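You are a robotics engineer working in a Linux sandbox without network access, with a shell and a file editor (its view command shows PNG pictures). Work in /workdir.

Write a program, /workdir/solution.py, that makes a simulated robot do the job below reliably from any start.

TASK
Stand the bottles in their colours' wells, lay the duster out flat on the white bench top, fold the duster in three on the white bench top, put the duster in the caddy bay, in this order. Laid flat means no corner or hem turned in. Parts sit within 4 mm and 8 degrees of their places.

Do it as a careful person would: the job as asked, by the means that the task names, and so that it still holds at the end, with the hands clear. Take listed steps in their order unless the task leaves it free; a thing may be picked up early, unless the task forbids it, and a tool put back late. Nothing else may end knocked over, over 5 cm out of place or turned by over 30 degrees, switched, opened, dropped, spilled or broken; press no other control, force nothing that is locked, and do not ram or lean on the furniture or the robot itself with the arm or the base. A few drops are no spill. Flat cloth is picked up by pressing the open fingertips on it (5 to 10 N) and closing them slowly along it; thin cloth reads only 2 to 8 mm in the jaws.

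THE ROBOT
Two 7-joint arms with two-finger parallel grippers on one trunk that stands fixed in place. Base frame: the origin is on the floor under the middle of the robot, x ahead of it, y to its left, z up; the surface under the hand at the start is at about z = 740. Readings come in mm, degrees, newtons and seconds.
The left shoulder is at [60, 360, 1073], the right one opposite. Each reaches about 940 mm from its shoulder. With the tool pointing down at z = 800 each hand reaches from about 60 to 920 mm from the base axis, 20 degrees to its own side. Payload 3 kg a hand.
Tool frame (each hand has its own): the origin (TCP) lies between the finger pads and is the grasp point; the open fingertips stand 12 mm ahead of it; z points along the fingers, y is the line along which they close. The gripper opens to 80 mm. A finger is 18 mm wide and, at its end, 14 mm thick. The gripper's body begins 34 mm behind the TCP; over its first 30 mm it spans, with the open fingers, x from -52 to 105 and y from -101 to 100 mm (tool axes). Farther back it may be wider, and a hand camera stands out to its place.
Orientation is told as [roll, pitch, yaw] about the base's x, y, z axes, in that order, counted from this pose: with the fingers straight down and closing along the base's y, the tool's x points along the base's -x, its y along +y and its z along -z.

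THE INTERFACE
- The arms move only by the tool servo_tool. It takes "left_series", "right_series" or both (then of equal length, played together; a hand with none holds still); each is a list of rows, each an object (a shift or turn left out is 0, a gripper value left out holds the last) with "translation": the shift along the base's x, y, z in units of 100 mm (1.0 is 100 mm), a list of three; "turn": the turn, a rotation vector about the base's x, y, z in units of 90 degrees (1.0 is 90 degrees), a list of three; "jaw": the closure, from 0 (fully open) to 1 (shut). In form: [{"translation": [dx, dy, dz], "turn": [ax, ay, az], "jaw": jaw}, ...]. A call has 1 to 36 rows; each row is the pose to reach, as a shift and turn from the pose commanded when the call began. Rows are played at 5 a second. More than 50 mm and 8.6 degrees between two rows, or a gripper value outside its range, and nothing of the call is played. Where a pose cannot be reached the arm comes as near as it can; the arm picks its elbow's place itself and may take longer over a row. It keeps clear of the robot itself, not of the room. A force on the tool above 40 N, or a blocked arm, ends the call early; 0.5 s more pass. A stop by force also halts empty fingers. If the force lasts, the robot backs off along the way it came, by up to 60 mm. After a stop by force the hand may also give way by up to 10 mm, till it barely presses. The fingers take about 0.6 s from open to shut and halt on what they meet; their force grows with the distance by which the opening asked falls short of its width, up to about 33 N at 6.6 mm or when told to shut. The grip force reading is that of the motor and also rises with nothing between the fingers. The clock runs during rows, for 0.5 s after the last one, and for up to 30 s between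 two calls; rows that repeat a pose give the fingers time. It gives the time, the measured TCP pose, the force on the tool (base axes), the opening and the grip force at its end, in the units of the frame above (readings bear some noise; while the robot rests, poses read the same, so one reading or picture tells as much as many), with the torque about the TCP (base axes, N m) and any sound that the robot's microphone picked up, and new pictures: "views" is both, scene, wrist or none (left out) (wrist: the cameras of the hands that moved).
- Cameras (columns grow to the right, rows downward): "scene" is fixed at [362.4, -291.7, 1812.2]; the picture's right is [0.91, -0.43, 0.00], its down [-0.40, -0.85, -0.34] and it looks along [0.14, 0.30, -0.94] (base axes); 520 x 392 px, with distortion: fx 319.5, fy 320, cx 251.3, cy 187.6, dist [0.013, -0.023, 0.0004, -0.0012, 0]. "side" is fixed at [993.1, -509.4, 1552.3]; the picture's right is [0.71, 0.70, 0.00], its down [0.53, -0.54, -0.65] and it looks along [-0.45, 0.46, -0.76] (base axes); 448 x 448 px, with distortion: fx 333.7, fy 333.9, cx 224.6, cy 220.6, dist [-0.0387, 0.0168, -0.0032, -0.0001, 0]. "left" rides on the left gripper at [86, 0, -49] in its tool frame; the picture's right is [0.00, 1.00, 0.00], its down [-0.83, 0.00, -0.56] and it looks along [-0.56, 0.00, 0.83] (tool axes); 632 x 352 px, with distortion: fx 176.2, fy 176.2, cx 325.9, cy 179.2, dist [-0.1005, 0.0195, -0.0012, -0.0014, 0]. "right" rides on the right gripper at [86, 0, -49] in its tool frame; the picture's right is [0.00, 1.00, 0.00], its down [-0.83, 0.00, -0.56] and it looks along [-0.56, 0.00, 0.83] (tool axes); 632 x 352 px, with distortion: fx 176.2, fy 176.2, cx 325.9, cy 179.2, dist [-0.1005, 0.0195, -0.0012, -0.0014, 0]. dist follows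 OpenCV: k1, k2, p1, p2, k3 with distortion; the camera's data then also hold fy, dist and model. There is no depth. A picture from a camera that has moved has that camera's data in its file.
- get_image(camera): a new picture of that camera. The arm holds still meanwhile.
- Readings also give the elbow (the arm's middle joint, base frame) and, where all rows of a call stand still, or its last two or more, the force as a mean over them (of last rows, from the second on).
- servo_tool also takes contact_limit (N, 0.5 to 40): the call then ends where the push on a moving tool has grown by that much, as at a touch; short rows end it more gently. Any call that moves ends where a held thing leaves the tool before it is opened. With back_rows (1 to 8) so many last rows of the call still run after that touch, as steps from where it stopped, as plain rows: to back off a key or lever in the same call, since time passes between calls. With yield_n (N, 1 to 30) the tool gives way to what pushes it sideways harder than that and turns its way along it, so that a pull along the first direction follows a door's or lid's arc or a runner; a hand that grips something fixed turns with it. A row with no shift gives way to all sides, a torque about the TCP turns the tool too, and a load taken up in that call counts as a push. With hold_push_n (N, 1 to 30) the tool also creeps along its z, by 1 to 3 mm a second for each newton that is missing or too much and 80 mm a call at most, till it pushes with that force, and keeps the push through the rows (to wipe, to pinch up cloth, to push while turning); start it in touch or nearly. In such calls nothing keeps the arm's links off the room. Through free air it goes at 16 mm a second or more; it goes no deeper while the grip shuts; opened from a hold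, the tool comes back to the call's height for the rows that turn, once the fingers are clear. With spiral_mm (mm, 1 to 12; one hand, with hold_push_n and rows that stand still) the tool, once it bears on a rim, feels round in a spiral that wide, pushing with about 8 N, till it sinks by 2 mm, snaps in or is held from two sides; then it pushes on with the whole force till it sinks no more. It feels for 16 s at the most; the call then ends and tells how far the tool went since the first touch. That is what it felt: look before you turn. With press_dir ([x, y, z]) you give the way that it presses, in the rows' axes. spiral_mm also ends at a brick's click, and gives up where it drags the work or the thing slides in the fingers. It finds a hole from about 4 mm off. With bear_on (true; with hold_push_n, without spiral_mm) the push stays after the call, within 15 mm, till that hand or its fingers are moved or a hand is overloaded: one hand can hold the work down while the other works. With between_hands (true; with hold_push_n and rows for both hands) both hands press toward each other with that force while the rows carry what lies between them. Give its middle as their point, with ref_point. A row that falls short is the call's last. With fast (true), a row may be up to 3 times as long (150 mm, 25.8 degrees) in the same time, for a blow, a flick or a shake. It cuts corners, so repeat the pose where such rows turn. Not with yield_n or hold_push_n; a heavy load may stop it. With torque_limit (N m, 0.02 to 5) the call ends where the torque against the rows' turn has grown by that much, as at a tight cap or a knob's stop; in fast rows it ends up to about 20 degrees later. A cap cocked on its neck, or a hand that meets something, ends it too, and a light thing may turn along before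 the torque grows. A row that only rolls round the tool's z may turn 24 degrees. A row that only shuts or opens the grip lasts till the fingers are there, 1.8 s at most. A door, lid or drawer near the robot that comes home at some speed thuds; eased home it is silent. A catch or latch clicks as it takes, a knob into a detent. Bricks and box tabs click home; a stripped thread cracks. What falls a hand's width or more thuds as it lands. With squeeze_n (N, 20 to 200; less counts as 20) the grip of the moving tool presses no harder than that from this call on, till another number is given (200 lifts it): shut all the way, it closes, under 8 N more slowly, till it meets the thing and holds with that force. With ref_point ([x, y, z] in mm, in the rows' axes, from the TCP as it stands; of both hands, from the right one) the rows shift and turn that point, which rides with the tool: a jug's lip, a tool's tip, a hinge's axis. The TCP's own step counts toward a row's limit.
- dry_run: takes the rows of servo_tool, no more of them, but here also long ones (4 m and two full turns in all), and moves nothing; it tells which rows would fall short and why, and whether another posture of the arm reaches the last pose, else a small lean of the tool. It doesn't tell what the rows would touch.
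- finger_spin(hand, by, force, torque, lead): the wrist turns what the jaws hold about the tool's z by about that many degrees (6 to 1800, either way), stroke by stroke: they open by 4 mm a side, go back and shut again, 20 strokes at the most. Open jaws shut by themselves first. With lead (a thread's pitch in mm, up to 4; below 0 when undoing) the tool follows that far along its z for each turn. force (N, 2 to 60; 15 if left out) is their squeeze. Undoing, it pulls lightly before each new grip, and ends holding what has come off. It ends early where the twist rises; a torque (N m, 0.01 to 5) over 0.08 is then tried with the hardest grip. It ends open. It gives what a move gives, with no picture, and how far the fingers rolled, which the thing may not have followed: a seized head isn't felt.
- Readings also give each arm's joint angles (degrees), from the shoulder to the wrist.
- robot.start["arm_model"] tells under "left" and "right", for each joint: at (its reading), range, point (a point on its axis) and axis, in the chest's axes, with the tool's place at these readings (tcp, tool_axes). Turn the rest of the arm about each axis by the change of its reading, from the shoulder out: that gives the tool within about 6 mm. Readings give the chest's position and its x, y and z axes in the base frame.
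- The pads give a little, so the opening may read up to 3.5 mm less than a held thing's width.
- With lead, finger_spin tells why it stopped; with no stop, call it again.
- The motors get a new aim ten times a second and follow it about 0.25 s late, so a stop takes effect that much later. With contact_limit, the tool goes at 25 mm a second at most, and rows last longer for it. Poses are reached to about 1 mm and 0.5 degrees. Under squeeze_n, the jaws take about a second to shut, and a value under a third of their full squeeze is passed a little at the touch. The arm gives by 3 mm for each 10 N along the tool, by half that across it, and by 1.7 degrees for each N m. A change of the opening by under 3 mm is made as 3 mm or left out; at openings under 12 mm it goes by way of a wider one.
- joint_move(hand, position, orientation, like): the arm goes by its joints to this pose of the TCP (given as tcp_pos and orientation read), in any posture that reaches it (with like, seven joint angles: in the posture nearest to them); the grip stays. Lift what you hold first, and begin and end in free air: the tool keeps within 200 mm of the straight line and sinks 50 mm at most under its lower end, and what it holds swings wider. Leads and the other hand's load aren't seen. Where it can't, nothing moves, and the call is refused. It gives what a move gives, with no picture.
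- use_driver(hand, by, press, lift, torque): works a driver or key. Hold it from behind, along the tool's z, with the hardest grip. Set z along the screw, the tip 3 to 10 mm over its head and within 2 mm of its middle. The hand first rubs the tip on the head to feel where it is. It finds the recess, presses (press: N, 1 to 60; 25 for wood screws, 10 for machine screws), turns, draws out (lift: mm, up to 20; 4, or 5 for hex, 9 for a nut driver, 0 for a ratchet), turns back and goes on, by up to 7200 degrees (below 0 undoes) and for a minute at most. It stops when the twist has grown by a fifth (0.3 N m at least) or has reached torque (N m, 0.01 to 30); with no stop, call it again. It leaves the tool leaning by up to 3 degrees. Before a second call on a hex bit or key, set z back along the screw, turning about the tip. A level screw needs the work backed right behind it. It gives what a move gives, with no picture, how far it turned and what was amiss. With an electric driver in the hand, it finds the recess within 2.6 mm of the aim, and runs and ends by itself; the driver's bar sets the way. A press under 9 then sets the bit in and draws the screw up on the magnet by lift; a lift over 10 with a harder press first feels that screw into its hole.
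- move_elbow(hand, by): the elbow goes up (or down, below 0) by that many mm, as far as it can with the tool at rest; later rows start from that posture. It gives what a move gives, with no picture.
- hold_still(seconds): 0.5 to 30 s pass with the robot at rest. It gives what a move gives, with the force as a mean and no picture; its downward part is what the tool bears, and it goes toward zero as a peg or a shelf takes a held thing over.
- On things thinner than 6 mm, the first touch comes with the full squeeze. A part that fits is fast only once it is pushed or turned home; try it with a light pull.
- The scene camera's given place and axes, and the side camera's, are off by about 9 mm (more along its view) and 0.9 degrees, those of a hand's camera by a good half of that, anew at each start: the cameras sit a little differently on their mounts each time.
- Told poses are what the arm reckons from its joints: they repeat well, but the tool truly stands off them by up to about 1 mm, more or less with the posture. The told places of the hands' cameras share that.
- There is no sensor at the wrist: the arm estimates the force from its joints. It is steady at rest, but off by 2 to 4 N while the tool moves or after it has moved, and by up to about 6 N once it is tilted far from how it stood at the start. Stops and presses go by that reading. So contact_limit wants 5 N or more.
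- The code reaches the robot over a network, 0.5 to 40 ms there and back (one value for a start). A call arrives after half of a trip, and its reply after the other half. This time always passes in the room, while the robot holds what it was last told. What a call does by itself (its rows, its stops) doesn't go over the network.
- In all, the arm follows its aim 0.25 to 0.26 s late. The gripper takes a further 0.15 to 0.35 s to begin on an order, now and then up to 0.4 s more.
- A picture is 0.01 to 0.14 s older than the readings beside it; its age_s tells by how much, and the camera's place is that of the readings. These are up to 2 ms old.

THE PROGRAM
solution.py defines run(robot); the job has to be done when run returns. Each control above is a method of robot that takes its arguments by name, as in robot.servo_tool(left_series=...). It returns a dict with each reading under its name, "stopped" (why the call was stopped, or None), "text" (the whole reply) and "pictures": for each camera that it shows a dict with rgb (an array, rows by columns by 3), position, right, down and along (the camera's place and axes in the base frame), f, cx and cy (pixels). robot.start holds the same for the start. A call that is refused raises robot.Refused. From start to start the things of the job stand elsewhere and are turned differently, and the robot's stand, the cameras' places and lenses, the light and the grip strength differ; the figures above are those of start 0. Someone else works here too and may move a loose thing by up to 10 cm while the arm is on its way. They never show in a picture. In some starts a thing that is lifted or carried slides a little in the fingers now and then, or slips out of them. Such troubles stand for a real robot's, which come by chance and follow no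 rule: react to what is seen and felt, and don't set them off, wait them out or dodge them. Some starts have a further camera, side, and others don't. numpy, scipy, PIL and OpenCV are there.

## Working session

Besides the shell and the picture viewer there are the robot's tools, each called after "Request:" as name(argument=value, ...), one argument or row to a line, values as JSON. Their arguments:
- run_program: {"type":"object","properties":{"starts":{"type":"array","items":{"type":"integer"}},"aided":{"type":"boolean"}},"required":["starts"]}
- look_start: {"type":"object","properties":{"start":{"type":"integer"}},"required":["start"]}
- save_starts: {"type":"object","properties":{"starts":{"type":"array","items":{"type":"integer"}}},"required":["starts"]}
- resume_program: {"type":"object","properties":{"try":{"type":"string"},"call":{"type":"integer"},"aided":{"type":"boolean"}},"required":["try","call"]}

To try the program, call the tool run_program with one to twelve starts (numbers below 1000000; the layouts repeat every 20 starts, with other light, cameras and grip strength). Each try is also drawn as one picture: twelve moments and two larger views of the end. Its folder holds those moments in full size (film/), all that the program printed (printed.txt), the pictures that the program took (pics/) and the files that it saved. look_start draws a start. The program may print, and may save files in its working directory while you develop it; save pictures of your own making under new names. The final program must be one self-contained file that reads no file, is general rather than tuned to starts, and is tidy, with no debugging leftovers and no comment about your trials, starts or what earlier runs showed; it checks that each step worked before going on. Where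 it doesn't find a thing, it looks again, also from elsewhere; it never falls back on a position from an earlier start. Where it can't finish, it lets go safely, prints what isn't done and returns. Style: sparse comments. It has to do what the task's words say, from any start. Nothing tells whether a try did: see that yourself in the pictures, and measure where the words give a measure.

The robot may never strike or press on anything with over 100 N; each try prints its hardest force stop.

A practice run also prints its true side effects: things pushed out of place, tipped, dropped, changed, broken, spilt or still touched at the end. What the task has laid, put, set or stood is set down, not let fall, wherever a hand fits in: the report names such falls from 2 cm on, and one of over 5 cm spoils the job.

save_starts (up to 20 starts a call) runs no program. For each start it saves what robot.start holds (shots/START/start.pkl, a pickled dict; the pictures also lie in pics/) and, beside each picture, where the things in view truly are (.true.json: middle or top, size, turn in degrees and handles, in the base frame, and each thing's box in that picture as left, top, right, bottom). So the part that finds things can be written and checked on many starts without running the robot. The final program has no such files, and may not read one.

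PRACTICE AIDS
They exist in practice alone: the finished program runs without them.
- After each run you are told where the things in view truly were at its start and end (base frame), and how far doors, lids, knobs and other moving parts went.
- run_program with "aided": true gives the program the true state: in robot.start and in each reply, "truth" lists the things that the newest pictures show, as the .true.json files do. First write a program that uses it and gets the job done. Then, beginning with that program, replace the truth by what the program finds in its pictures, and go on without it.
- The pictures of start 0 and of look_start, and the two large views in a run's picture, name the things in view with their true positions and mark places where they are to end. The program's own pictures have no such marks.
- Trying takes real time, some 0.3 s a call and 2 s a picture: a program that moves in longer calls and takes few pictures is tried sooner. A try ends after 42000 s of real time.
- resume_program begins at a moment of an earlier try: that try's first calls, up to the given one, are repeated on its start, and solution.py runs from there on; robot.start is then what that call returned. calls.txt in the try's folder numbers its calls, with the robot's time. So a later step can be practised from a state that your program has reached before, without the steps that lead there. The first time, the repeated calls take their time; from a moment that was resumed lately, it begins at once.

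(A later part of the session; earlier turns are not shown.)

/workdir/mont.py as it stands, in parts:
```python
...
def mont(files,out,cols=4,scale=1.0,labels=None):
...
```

View /workdir/v/a.png

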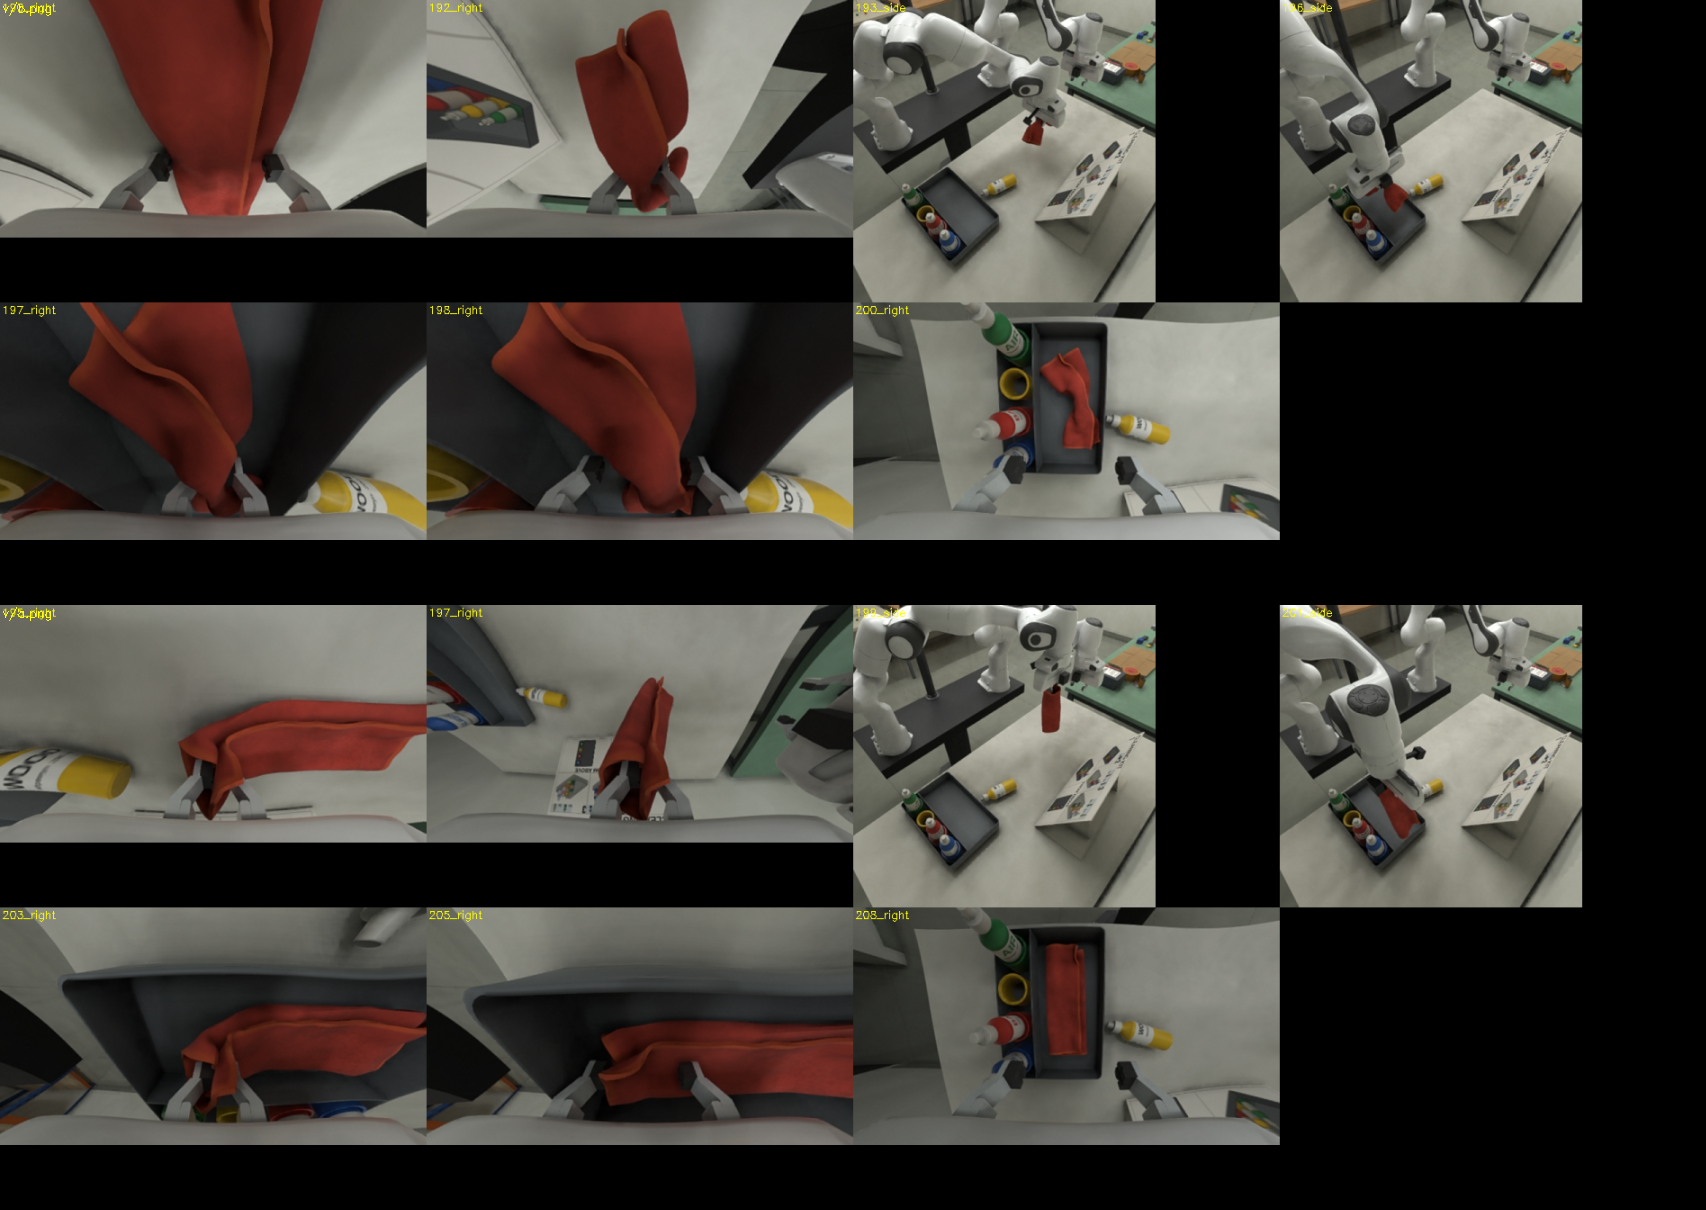

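```bash
cd /workdir && ls && ls runs && cat src/base0.py && cat geo0.py show.py crop.py mont.py
```

```text
crop.py
geo0.py
mont.py
pics
runs
shots
show.py
solution.py
src
start0
v
002_start0
003_start0
004_start0
005_start0
006_start0
007_start0
008_start0
009_start0
010_start0
011_start0
012_start0
013_start0
014_start0
015_start0
016_start0
017_start0
018_start0
import numpy as np, cv2, pickle, time
from scipy.spatial.transform import Rotation as Rot
np.set_printoptions(precision=1, suppress=True, linewidth=170)
DOWN = np.diag([-1.0, 1.0, -1.0])
def orient(yaw=0.0, pitch=0.0, roll=0.0):
    return Rot.from_euler('xyz', [roll, pitch, yaw], degrees=True).as_matrix() @ DOWN
class Rig:
    def __init__(s, robot):
        s.robot = robot; s.last = robot.start; s.cmd = {}
        for h in ('left', 'right'): s.sync(h)
    def pos(s, h): return np.array(s.last[h + '_tcp_pos'], float)
    def rot(s, h):
        r, p, y = s.last[h + '_orientation']; return orient(y, p, r)
    def sync(s, h): s.cmd[h] = (s.pos(h), s.rot(h))
    def move(s, goals, step=40., turn=7., jaw=None, **kw):
        n = 1
        G = {}
        for h, (p, R) in goals.items():
            p0, R0 = s.cmd[h]
            p = p0 if p is None else np.array(p, float); R = R0 if R is None else R
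            rv = Rot.from_matrix(R @ R0.T).as_rotvec(degrees=True)
            n = max(n, int(np.ceil(np.linalg.norm(p - p0) / step)), int(np.ceil(np.linalg.norm(rv) / turn)))
            G[h] = (p0, R0, p - p0, rv)
        k = 0
        while k < n:
            m = min(36, n - k); args = {}
            for h, (p0, R0, d, rv) in G.items():
                args[h + '_series'] = [dict(translation=(d * i / n / 100).tolist(), turn=(rv * i / n / 90).tolist(), **({} if jaw is None else {'jaw': jaw})) for i in range(1, m + 1)]
            s.last = s.robot.servo_tool(**args, **kw)
            k += m
            for h, (p0, R0, d, rv) in G.items():
                s.cmd[h] = (p0 + d * k / n, Rot.from_rotvec(rv * k / n, degrees=True).as_matrix() @ R0)
            if s.last['stopped']:
                print('stopped', s.last['stopped'][:90])
                for h in G: s.sync(h)
                break
        return s.last
    def jaw(s, hands, v, n=1, **kw):
        s.last = s.robot.servo_tool(**{h + '_series': [dict(jaw=v)] * n for h in hands}, **kw)
        return s.last
    def go(s, h, p=None, R=None, **kw): return s.move({h: (p, R)}, **kw)
    def info(s, h):
        r = s.last; return f"{h} t={r['time']} p={s.pos(h)} F={np.array(r[h+'_contact_force'])} w={r[h+'_gripper_width']} gf={r[h+'_finger_force']} "
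def truth(r, name):
    for t in r['truth']:
        if t['name'].startswith(name): return t
def dus(g, tag=''):
    t = truth(g.last, 'duster')
    if t: print(tag, 'duster', np.array(t['own_corners']).astype(int).tolist(), t['lies_open'], t['top_z'], {k:v for k,v in t.items() if k not in ('own_corners','lies_open','top_z','corners','centre','name')})
    return np.array(t['own_corners']) if t else None
def pinch(g, goals, w=30, push=7, z0=790, views='none'):
    j = 1-w/80
    g.move({h:([*p[:2],z0],R) for h,(p,R) in goals.items()}, jaw=j, views=views)
    g.move({h:([*p[:2],762],R) for h,(p,R) in goals.items()}, step=10)
    g.last=g.robot.servo_tool(**{h+'_series':[{}]*5 for h in goals},hold_push_n=push)
    for h in goals: print(' press', g.info(h))
    g.last=g.robot.servo_tool(**{h+'_series':[{'jaw':1-o/80} for o in np.arange(w-6,12,-6)]+[{'jaw':1}]*2 for h in goals},hold_push_n=push,views=views)
    for h in goals: g.sync(h); print(' shut', g.info(h))
def both(g, pl, pr, Rl=None, Rr=None, **kw): return g.move({'left':(pl,Rl),'right':(pr,Rr)}, **kw)
def pinch(g, goals, w=30, push=8, z0=785, views='none', mode='steps', sq=None):
    j = 1-w/80
    g.move({h:([*p[:2],z0],R) for h,(p,R) in goals.items()}, jaw=j, views=views)
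    g.move({h:([*p[:2],759],R) for h,(p,R) in goals.items()}, step=10)
    for k in range(3):
        g.last=g.robot.servo_tool(**{h+'_series':[{}]*5 for h in goals},hold_push_n=push)
        if all(g.last[h+'_contact_force'][2]>push-2 for h in goals): break
    for h in goals: print(' press',k, g.info(h))
    rows=[{'jaw':1-o/80} for o in np.arange(w-6,12,-6)]+[{'jaw':1}]*2 if mode=='steps' else [{'jaw':1}]*2
    g.last=g.robot.servo_tool(**{h+'_series':rows for h in goals},hold_push_n=push,views=views,**({'squeeze_n':sq} if sq else {}))
    for h in goals: g.sync(h); print(' shut', g.info(h))
    return all(g.last[h+'_gripper_width']>0.8 for h in goals)
def pinch(g, goals, w=30, push=8, z0=785, views='none', mode='plain', sq=None, lift=25, dw=6):
    j = 1-w/80
    g.move({h:([*p[:2],z0],R) for h,(p,R) in goals.items()}, jaw=j)
    g.move({h:([*p[:2],759],R) for h,(p,R) in goals.items()}, step=10)
    for k in range(3):
        g.last=g.robot.servo_tool(**{h+'_series':[{}]*5 for h in goals},hold_push_n=push)
        if all(g.last[h+'_contact_force'][2]>push-2 for h in goals): break
    for h in goals: 
        print(' press',k, g.info(h))
        if views!='none': g.robot.get_image(camera=h)
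    rows=[{'jaw':1-o/80} for o in np.arange(w-dw,13,-dw)]+[{'jaw':1}]*2
    g.last=g.robot.servo_tool(**{h+'_series':rows for h in goals},views=views,**({'squeeze_n':sq} if sq else {}),**({'hold_push_n':push} if mode=='hold' else {}))
    for h in goals: g.sync(h); print(' shut', g.info(h))
    g.move({h:(g.pos(h)+[0,0,lift],None) for h in goals},step=8,views=views)
    for h in goals: print(' lift', g.info(h))
    return all(g.last[h+'_gripper_width']>0.8 for h in goals)
def unit(v): v=np.array(v,float); return v/np.linalg.norm(v)
def ang(v): return np.degrees(np.arctan2(v[1],v[0]))
def rel(g,h,P): return (np.array(P)-g.pos(h))@g.rot(h)
def path(g, rows, **kw):
    args={}
    for h,lst in rows.items():
        p0,R0=g.cmd[h]
        args[h+'_series']=[dict(translation=((np.array(p)-p0)/100).tolist(),turn=(Rot.from_matrix((R0 if R is None else R)@R0.T).as_rotvec(degrees=True)/90).tolist()) for p,R in lst]
    g.last=g.robot.servo_tool(**args,**kw)
    for h,lst in rows.items(): g.cmd[h]=(np.array(lst[-1][0],float), g.cmd[h][1] if lst[-1][1] is None else lst[-1][1])
    if g.last['stopped']:
        print('stopped',g.last['stopped'])
        for h in rows: g.sync(h)
def edge2(g,cl,cr,w=28,o=0,along=15,sign=1):
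    e=unit(cl[:2]-cr[:2]); n=np.array([-e[1],e[0]])*sign
    pl=cl[:2]-e*along+n*(o+w/2); pr=cr[:2]+e*along+n*(o+w/2)
    both(g,[*pl,850],[*pr,850],orient(ang(e)-180),orient(ang(e)))
    ok=pinch(g,{'left':(pl,orient(ang(e)-180)),'right':(pr,orient(ang(e)))},w=w,lift=12)
    return pl,pr,e,n
def top(g,c):
    both(g,[c[0],c[1]+300,950],[c[0],c[1]-150,950])
    g.go('right',[c[0],c[1]+40,940],orient(90,25),jaw=0,views='wrist'); C=dus(g)
    g.go('right',[c[0],c[1]-130,940],orient(90,0))
    return C
def fold(g,pl,pr,n,D,H,zend):
    T=np.linspace(0,np.pi,19)[1:]
    pts=[(D/2*(1-np.cos(t)),765+(zend-765)*t/np.pi+H*np.sin(t)) for t in T]
    path(g,{h:[([*(p+n*s),z],None) for s,z in pts] for h,p in (('left',pl),('right',pr))}); dus(g,'folded'); g.robot.get_image(camera='right')
    g.jaw(['left','right'],0.3,2); dus(g)
    both(g,g.cmd['left'][0]+[0,0,50],g.cmd['right'][0]+[0,0,50],step=15); g.robot.get_image(camera='right'); return dus(g,'up')
def gw(g,hs): return ' '.join(f"{h[0]}:z={g.pos(h)[2]:.1f} Fz={g.last[h+'_contact_force'][2]} w={g.last[h+'_gripper_width']} gf={g.last[h+'_finger_force']}" for h in hs)+f" t={g.last['time']}"
def pinch(g, goals, w=30, push=8, z0=785, lift=25, rows=None, **kw):
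    j = 1-w/80
    g.move({h:([*p[:2],z0],R) for h,(p,R) in goals.items()}, jaw=j)
    g.move({h:([*p[:2],758],R) for h,(p,R) in goals.items()}, step=10)
    for k in range(3):
        g.last=g.robot.servo_tool(**{h+'_series':[{}]*4 for h in goals},hold_push_n=push)
        if all(g.last[h+'_contact_force'][2]>push-2 for h in goals): break
    print(' press',k, gw(g,goals))
    g.last=g.robot.servo_tool(**{h+'_series':rows or [{'jaw':1}] for h in goals},**kw)
    for h in goals: g.sync(h); g.cmd[h][0][2]-=0.3*push
    print(' shut', gw(g,goals))
    g.move({h:(g.pos(h)+[0,0,lift],None) for h in goals},step=8)
    print(' lift', gw(g,goals))
    return all(g.last[h+'_gripper_width']>0.8 for h in goals)
def poly(pts,step):
    out=[]
    for a,b in zip(pts[:-1],pts[1:]):
        a=np.array(a,float);b=np.array(b,float);n=max(1,int(np.ceil(np.linalg.norm(b-a)/step)))
        out+=[a+(b-a)*i/n for i in range(1,n+1)]
    return out
def fold(g,pl,pr,n,pts,sweep,wo=28):
    H=(('left',pl),('right',pr))
    path(g,{h:[([*(p+n*s),z],None) for s,z in poly([(0,766)]+pts,10)] for h,p in H}); dus(g,'folded'); g.robot.get_image(camera='right')
    g.jaw(['left','right'],1-wo/80,1); dus(g); g.robot.get_image(camera='right')
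    path(g,{h:[([*(p+n*s),z],None) for s,z in poly(pts[-1:]+sweep,8)] for h,p in H}); g.robot.get_image(camera='right'); return dus(g,'up')
def edge2(g,cl,cr,w=30,o=3,along=15,sign=1):
    e=unit(cl[:2]-cr[:2]); n=np.array([-e[1],e[0]])*sign
    pl=cl[:2]-e*along+n*(o+w/2); pr=cr[:2]+e*along+n*(o+w/2)
    both(g,[*pl,820],[*pr,820],orient(ang(e)-180),orient(ang(e)))
    ok=pinch(g,{'left':(pl,orient(ang(e)-180)),'right':(pr,orient(ang(e)))},w=w,lift=12,squeeze_n=40,push=7)
    return pl,pr,e,n
def fold(g,pl,pr,n,pts,sweep,wo=50,spread=0):
    e=unit(pl-pr)
    H=(('left',pl+e*spread),('right',pr-e*spread)); R0={h:g.cmd[h][1] for h,_ in H}; ax=np.cross([0,0,1],[*n,0])
    mk=lambda P:{h:[([*(p+n*s),z],Rot.from_rotvec(ax*r,degrees=True).as_matrix()@R0[h]) for s,z,r in P] for h,p in H}
    path(g,mk(poly([(0,766,0)]+pts,9))); dus(g,'folded'); g.robot.get_image(camera='right'); print(g.info('left'))
    g.jaw(['left','right'],1-wo/80,1); dus(g); g.robot.get_image(camera='right')
    path(g,mk(poly(pts[-1:]+sweep,8))); g.robot.get_image(camera='right'); g.robot.get_image(camera='left'); return dus(g,'up')
import json,cv2,numpy as np
from scipy.optimize import least_squares
from scipy.spatial.transform import Rotation as Rot
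from mont import mont
np.set_printoptions(precision=2,suppress=True,linewidth=160)
def load(b):
    j=json.load(open(b+'.json'));j['bgr']=cv2.imread(b+'.png');return j
def proj(j,P,m=np.zeros(6)):
    A=np.array([j['right'],j['down'],j['along']]); c=(P-np.array(j['position']))@A.T
    c=Rot.from_rotvec(m[3:],degrees=True).inv().apply(c-m[:3])
    x=c[:,0]/c[:,2];y=c[:,1]/c[:,2];r=x*x+y*y;k1,k2,p1,p2,_=j['dist'];s=1+k1*r+k2*r*r
    return np.c_[j['f']*(x*s+2*p1*x*y+p2*(r+2*x*x))+j['cx'],j['fy']*(y*s+p1*(r+2*y*y)+2*p2*x*y)+j['cy']]
def circ(x,y,z,r,n=60):
    a=np.linspace(0,2*np.pi,n);return np.c_[x+r*np.cos(a),y+r*np.sin(a),np.full(n,z)]
def draw(j,polys,box,S=5,m=np.zeros(6)):
    im=cv2.resize(j['bgr'][box[1]:box[3],box[0]:box[2]],None,fx=S,fy=S,interpolation=cv2.INTER_CUBIC)
    im=np.clip(im*1.5,0,255).astype(np.uint8)
    for P in polys:
        u=(proj(j,P,m)-box[:2]+.5)*S-.5
        cv2.polylines(im,[np.round(u*16).astype(np.int32)],False,(255,255,0),1,cv2.LINE_AA,4)
    return im
if __name__=='__main__':
    D='runs/002_start0/pics/'
    W=[circ(575+dx,-473,790,r) for dx in(-114,-38,38,114) for r in(26,30)]
    B=lambda x,y:[circ(x,y,740+z,r) for z,r in((0,23),(105,23),(120,13),(140,13),(140,6),(156,6))]
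    ims=[draw(load(D+'002_right'),W,np.array([190,30,360,270]),4),draw(load(D+'004_right'),W,np.array([240,30,410,290]),4),draw(load(D+'008_left'),B(765,369)+B(735,175),np.array([250,110,400,290]),5),draw(load(D+'010_left'),B(765,369),np.array([250,30,400,260]),4)]
    mont(ims,'v/a.png',4,0.7)
import sys,glob,os
from mont import mont
run=glob.glob(f'runs/{int(sys.argv[1]):03d}_*')[0]
cols=int(sys.argv[2]);sc=float(sys.argv[3])
fs=sorted(f for f in glob.glob(run+'/pics/*.png') if not os.path.basename(f).startswith('000'))
if len(sys.argv)>4: fs=eval('fs['+sys.argv[4]+']')
if len(sys.argv)>5: fs=[f for f in fs if any(k in f for k in sys.argv[5].split(','))]
print(len(fs))
mont(fs,'v/a.png',cols,sc,[os.path.basename(f)[:-4] for f in fs])
import sys,glob,os,cv2,numpy as np
from mont import mont
run=glob.glob(f'runs/{int(sys.argv[1]):03d}_*')[0]
cols=int(sys.argv[2]);sc=float(sys.argv[3])
fs=sorted(f for f in glob.glob(run+'/pics/*.png') if not os.path.basename(f).startswith('000'))
fs=eval('fs['+sys.argv[4]+']')
fs=[f for f in fs if 'left' in f or 'right' in f]
b=eval(sys.argv[5]) if len(sys.argv)>5 else (200,140,450,320)
mont([np.clip(cv2.imread(f)[b[1]:b[3],b[0]:b[2]]*1.3,0,255).astype(np.uint8) for f in fs],'v/a.png',cols,sc,[os.path.basename(f)[:-4] for f in fs])
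import sys,cv2,numpy as np
def mont(files,out,cols=4,scale=1.0,labels=None):
    ims=[cv2.imread(f) if isinstance(f,str) else f for f in files]
    ims=[cv2.resize(i,None,fx=scale,fy=scale,interpolation=cv2.INTER_AREA if scale<1 else cv2.INTER_CUBIC) for i in ims]
    h=max(i.shape[0] for i in ims);w=max(i.shape[1] for i in ims)
    rows=(len(ims)+cols-1)//cols
    M=np.zeros((rows*h,cols*w,3),np.uint8)
    for k,i in enumerate(ims):
        i=i.copy()
        lab=labels[k] if labels else (files[k][-22:] if isinstance(files[k],str) else str(k))
        cv2.putText(i,lab,(2,12),0,0.4,(0,255,255),1)
        M[k//cols*h:k//cols*h+i.shape[0],k%cols*w:k%cols*w+i.shape[1]]=i
    cv2.imwrite(out,M)
if __name__=='__main__':
    mont(sys.argv[4:],sys.argv[1],int(sys.argv[2]),float(sys.argv[3]))
```

```bash
cd /workdir && cat runs/018_start0/solution.py | sed -n '/^def run/,$p'; cat runs/018_start0/printed.txt | head -50; cat shots/3/pics/000_scene.true.json | head -c 5000
```

```text
def run(robot):
    g = Rig(robot); t0=time.time(); h='right'; w=50
    p=[590,-17-3+w/2]
    pinch(g,{h:(p,orient(0))},w=w,z0=800,lift=30,squeeze_n=40); robot.get_image(camera=h); dus(g)
    g.go(h,[590,150,940],step=15); g.go(h,[590,150,1060],step=15,views='wrist'); dus(g); robot.get_image(camera='side')
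    g.go(h,[705,-363,1060],orient(-90),step=20,turn=4); dus(g); robot.get_image(camera='side')
    g.go(h,[705,-363,1000],step=10); dus(g)
    g.go(h,[510,-363,800],step=12,views='wrist'); dus(g); print(g.info(h))
    g.go(h,[470,-363,768],step=8); dus(g); print(g.info(h))
    g.jaw([h],1-60/80,views='wrist'); g.go(h,[470,-363,900],step=15)
    g.go(h,[630,-350,950],orient(0,25),jaw=0,views='wrist'); dus(g); print(truth(g.last,'duster')['corners'])
 press 0 r:z=759.4 Fz=7.4 w=49.7 gf=0.2 t=275.8
 shut r:z=759.4 Fz=6.5 w=5.2 gf=33.2 t=277.5
 lift r:z=788.1 Fz=-0.3 w=5.1 gf=32.6 t=279.0
 duster [[561, 208, 764], [568, 20, 805], [603, 0, 799], [618, 200, 757]] 0.31 812.0 {}
 duster [[558, 185, 839], [566, 164, 1075], [607, 145, 1068], [607, 197, 843]] 0.09 1081.0 {}
 duster [[743, -327, 840], [715, -344, 1078], [699, -394, 1066], [729, -384, 835]] 0.08 1079.0 {}
 duster [[733, -328, 793], [715, -344, 1017], [699, -394, 1005], [722, -382, 779]] 0.08 1019.0 {}
 duster [[705, -332, 765], [520, -344, 819], [496, -393, 801], [707, -386, 763]] 0.31 819.0 {}
right t=297.4 p=[ 508.4 -363.9  798.2] F=[1.6 0.2 0.4] w=5.1 gf=32.8 
 duster [[679, -333, 764], [480, -346, 787], [457, -394, 772], [680, -388, 760]] 0.33 788.0 {}
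right t=299.3 p=[ 469.  -364.8  767.2] F=[1.4 1.8 1.3] w=5.1 gf=33.4 
 duster [[676, -331, 764], [444, -343, 779], [446, -403, 760], [678, -387, 760]] 0.34 779.0 {}
[[681.0, -409.0, 749.0], [681.0, -318.0, 754.0], [441.0, -332.0, 759.0], [437.0, -411.0, 758.0]]
{"time_s": 0.0, "things": [{"name": "glass cleaner bottle", "centre": [556.0, 366.0, 818.0], "size": [47.0, 47.0, 156.0], "yaw": 119.0, "tilt": 0, "foot_top_z": [740.0, 896.0], "box": [102, 97, 133, 138]}, {"name": "bath cleaner bottle", "centre": [463.0, 292.0, 818.0], "size": [47.0, 47.0, 156.0], "yaw": 82.0, "tilt": 0, "foot_top_z": [740.0, 896.0], "box": [125, 138, 154, 176]}, {"name": "wood polish bottle", "centre": [276.0, 349.0, 818.0], "size": [47.0, 47.0, 156.0], "yaw": 154.0, "tilt": 0, "foot_top_z": [740.0, 896.0], "box": [78, 217, 114, 248]}, {"name": "air freshener bottle", "centre": [640.0, 155.0, 818.0], "size": [47.0, 47.0, 156.0], "yaw": -7.0, "tilt": 0, "foot_top_z": [740.0, 896.0], "box": [198, 76, 220, 118]}, {"name": "duster", "centre": [385.0, 106.0, 755.0], "corners": [[493.0, 65.0, 742.0], [428.0, 170.0, 750.0], [261.0, 120.0, 753.0], [373.0, -2.0, 757.0]], "top_z": 787.0, "own_corners": [[400.0, 152.0, 742.0], [493.0, 65.0, 742.0], [396.0, -5.0, 759.0], [280.0, 101.0, 750.0]], "lies_open": 0.41, "box": [183, 167, 261, 257]}, {"name": "white bench top", "top": [595.0, -100.0, 740.0], "size": [1280.0, 730.0], "yaw": -90.0}, {"name": "caddy bay", "top": [425.0, -363.0, 744.0], "size": [140.0, 310.0], "yaw": -90.0}, {"name": "caddy leaflet", "centre": [768.0, -122.0, 873.0], "size": [420.0, 193.0, 265.0], "yaw": -101.0, "tilt": 0, "foot_top_z": [740.0, 1005.0], "box": [236, -19, 403, 135]}, {"name": "caddy", "centre": [425.0, -400.0, 767.0], "size": [225.0, 320.0, 54.0], "yaw": -90.0, "tilt":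 0, "foot_top_z": [740.0, 794.0], "box": [375, 145, 482, 293]}]}
```

View /workdir/start0/pics/000_scene.png

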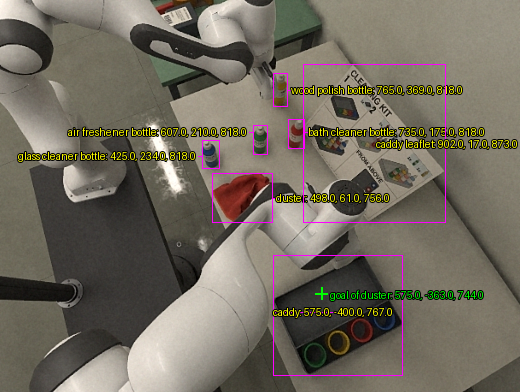

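```bash
cd /workdir && python -c "
from mont import mont
mont([f'shots/{i}/pics/000_scene.png' for i in range(20)],'v/a.png',5,0.75,[str(i) for i in range(20)])
mont([f'shots/{i}/pics/000_{h}.png' for i in range(10) for h in ('left','right')],'v/b.png',4,0.75,[str(i) for i in range(20)])
"; cat shots/0/pics/000_right.true.json; cat runs/003_start0/solution.py | sed -n '/^def run/,$p'
```

```text
{"time_s": 0.0, "things": [{"name": "glass cleaner bottle", "centre": [425.0, 234.0, 818.0], "size": [47.0, 47.0, 156.0], "yaw": 104.0, "tilt": 0, "foot_top_z": [740.0, 896.0], "box": [607, -266, 1180, 32]}, {"name": "bath cleaner bottle", "centre": [735.0, 175.0, 818.0], "size": [47.0, 47.0, 156.0], "yaw": -12.0, "tilt": 0, "foot_top_z": [740.0, 896.0], "box": [464, 180, 539, 246]}, {"name": "wood polish bottle", "centre": [765.0, 369.0, 818.0], "size": [47.0, 47.0, 156.0], "yaw": 138.0, "tilt": 0, "foot_top_z": [740.0, 896.0], "box": [524, 189, 646, 256]}, {"name": "air freshener bottle", "centre": [607.0, 210.0, 818.0], "size": [47.0, 47.0, 156.0], "yaw": 55.0, "tilt": 0, "foot_top_z": [740.0, 896.0], "box": [507, 124, 665, 184]}, {"name": "duster", "centre": [498.0, 61.0, 756.0], "corners": [[598.0, -12.0, 742.0], [557.0, 117.0, 744.0], [383.0, 126.0, 749.0], [421.0, -22.0, 744.0]], "top_z": 790.0, "own_corners": [[530.0, 73.0, 742.0], [598.0, -12.0, 742.0], [473.0, -46.0, 751.0], [394.0, 107.0, 746.0]], "lies_open": 0.44, "box": [411, -61, 606, 136]}, {"name": "white bench top", "top": [745.0, -100.0, 740.0], "size": [1280.0, 730.0], "yaw": -90.0}, {"name": "caddy bay", "top": [575.0, -363.0, 744.0], "size": [140.0, 310.0], "yaw": -90.0}, {"name": "caddy", "centre": [575.0, -400.0, 767.0], "size": [225.0, 320.0, 54.0], "yaw": -90.0, "tilt": 0, "foot_top_z": [740.0, 794.0],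 "box": [34, -26, 286, 201]}, {"name": "caddy leaflet", "centre": [902.0, 17.0, 873.0], "size": [420.0, 193.0, 265.0], "yaw": -85.0, "tilt": 0, "foot_top_z": [740.0, 1005.0], "box": [322, 202, 527, 321]}]}def run(robot):
    g = Rig(robot)
    c = np.array([t for t in robot.start['truth'] if t['name']=='caddy'][0]['centre'])
    wy = c[1]-74
    for p,R in [([c[0]+40,wy,930],orient(0,20)),([c[0],wy,850],orient(0,0)),([c[0],wy,900],orient(80,0)),([c[0],wy+40,980],orient(80,20)),([c[0],wy,900],orient(-80,0)),([c[0],wy-40,980],orient(-80,20)),([c[0]-100,wy+100,1000],orient(0,0))]:
        g.go('right',p,R,views='wrist')
    B = {n: np.array(truth(robot.start, n)['centre'][:2]) for n in ('glass','air','bath','wood')}
    off = dict(glass=114, bath=38, wood=-38, air=-114)
    ZG = 740+132
    relay = np.array([c[0]+80, c[1]+290])
    def pick(h, xy, R):
        g.go(h, [*xy, 930], R, jaw=0.0, views='wrist')
        g.go(h, [*xy, ZG], step=25, views='wrist')
        g.jaw([h], 1, 2); print(g.info(h))
        g.go(h, [*xy, ZG+70], step=25, views='wrist'); print(g.info(h))
    for n in ('glass','air','bath','wood'):
        xy = B[n]
        if np.hypot(*(xy-[60,-360])) > 780:
            pick('left', xy, orient(0))
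            g.go('left', [*relay, ZG+70]); g.go('left', [*relay, ZG+8])
            g.go('left', [*relay, ZG-4], step=3, contact_limit=6); print(g.info('left'))
            g.jaw(['left'], 0, 2); g.go('left', [*relay, 950]); g.go('left', [550, 330, 1000])
            xy = relay
        else:
            g.go('left', [450, 560, 1040])
        pick('right', xy, orient(0))
        if n=='glass': g.go('right',[450,50,ZG+70])
        w = np.array([c[0]+off[n], wy])
        g.go('right', [w[0], w[1]+90, ZG+70], orient(0)); g.go('right', [*w, ZG+62], views='wrist')
        print(truth(g.last, n))
        g.go('right', [*w, ZG-2], step=5, contact_limit=8); print(g.info('right'))
        g.jaw(['right'], 0.3, 2); g.go('right', [*w, 960], views='wrist'); print(truth(g.last, n))
    g.go('right', [500,-200,1000], jaw=0)
    g.go('left', [500,300,1000], views='both')
```

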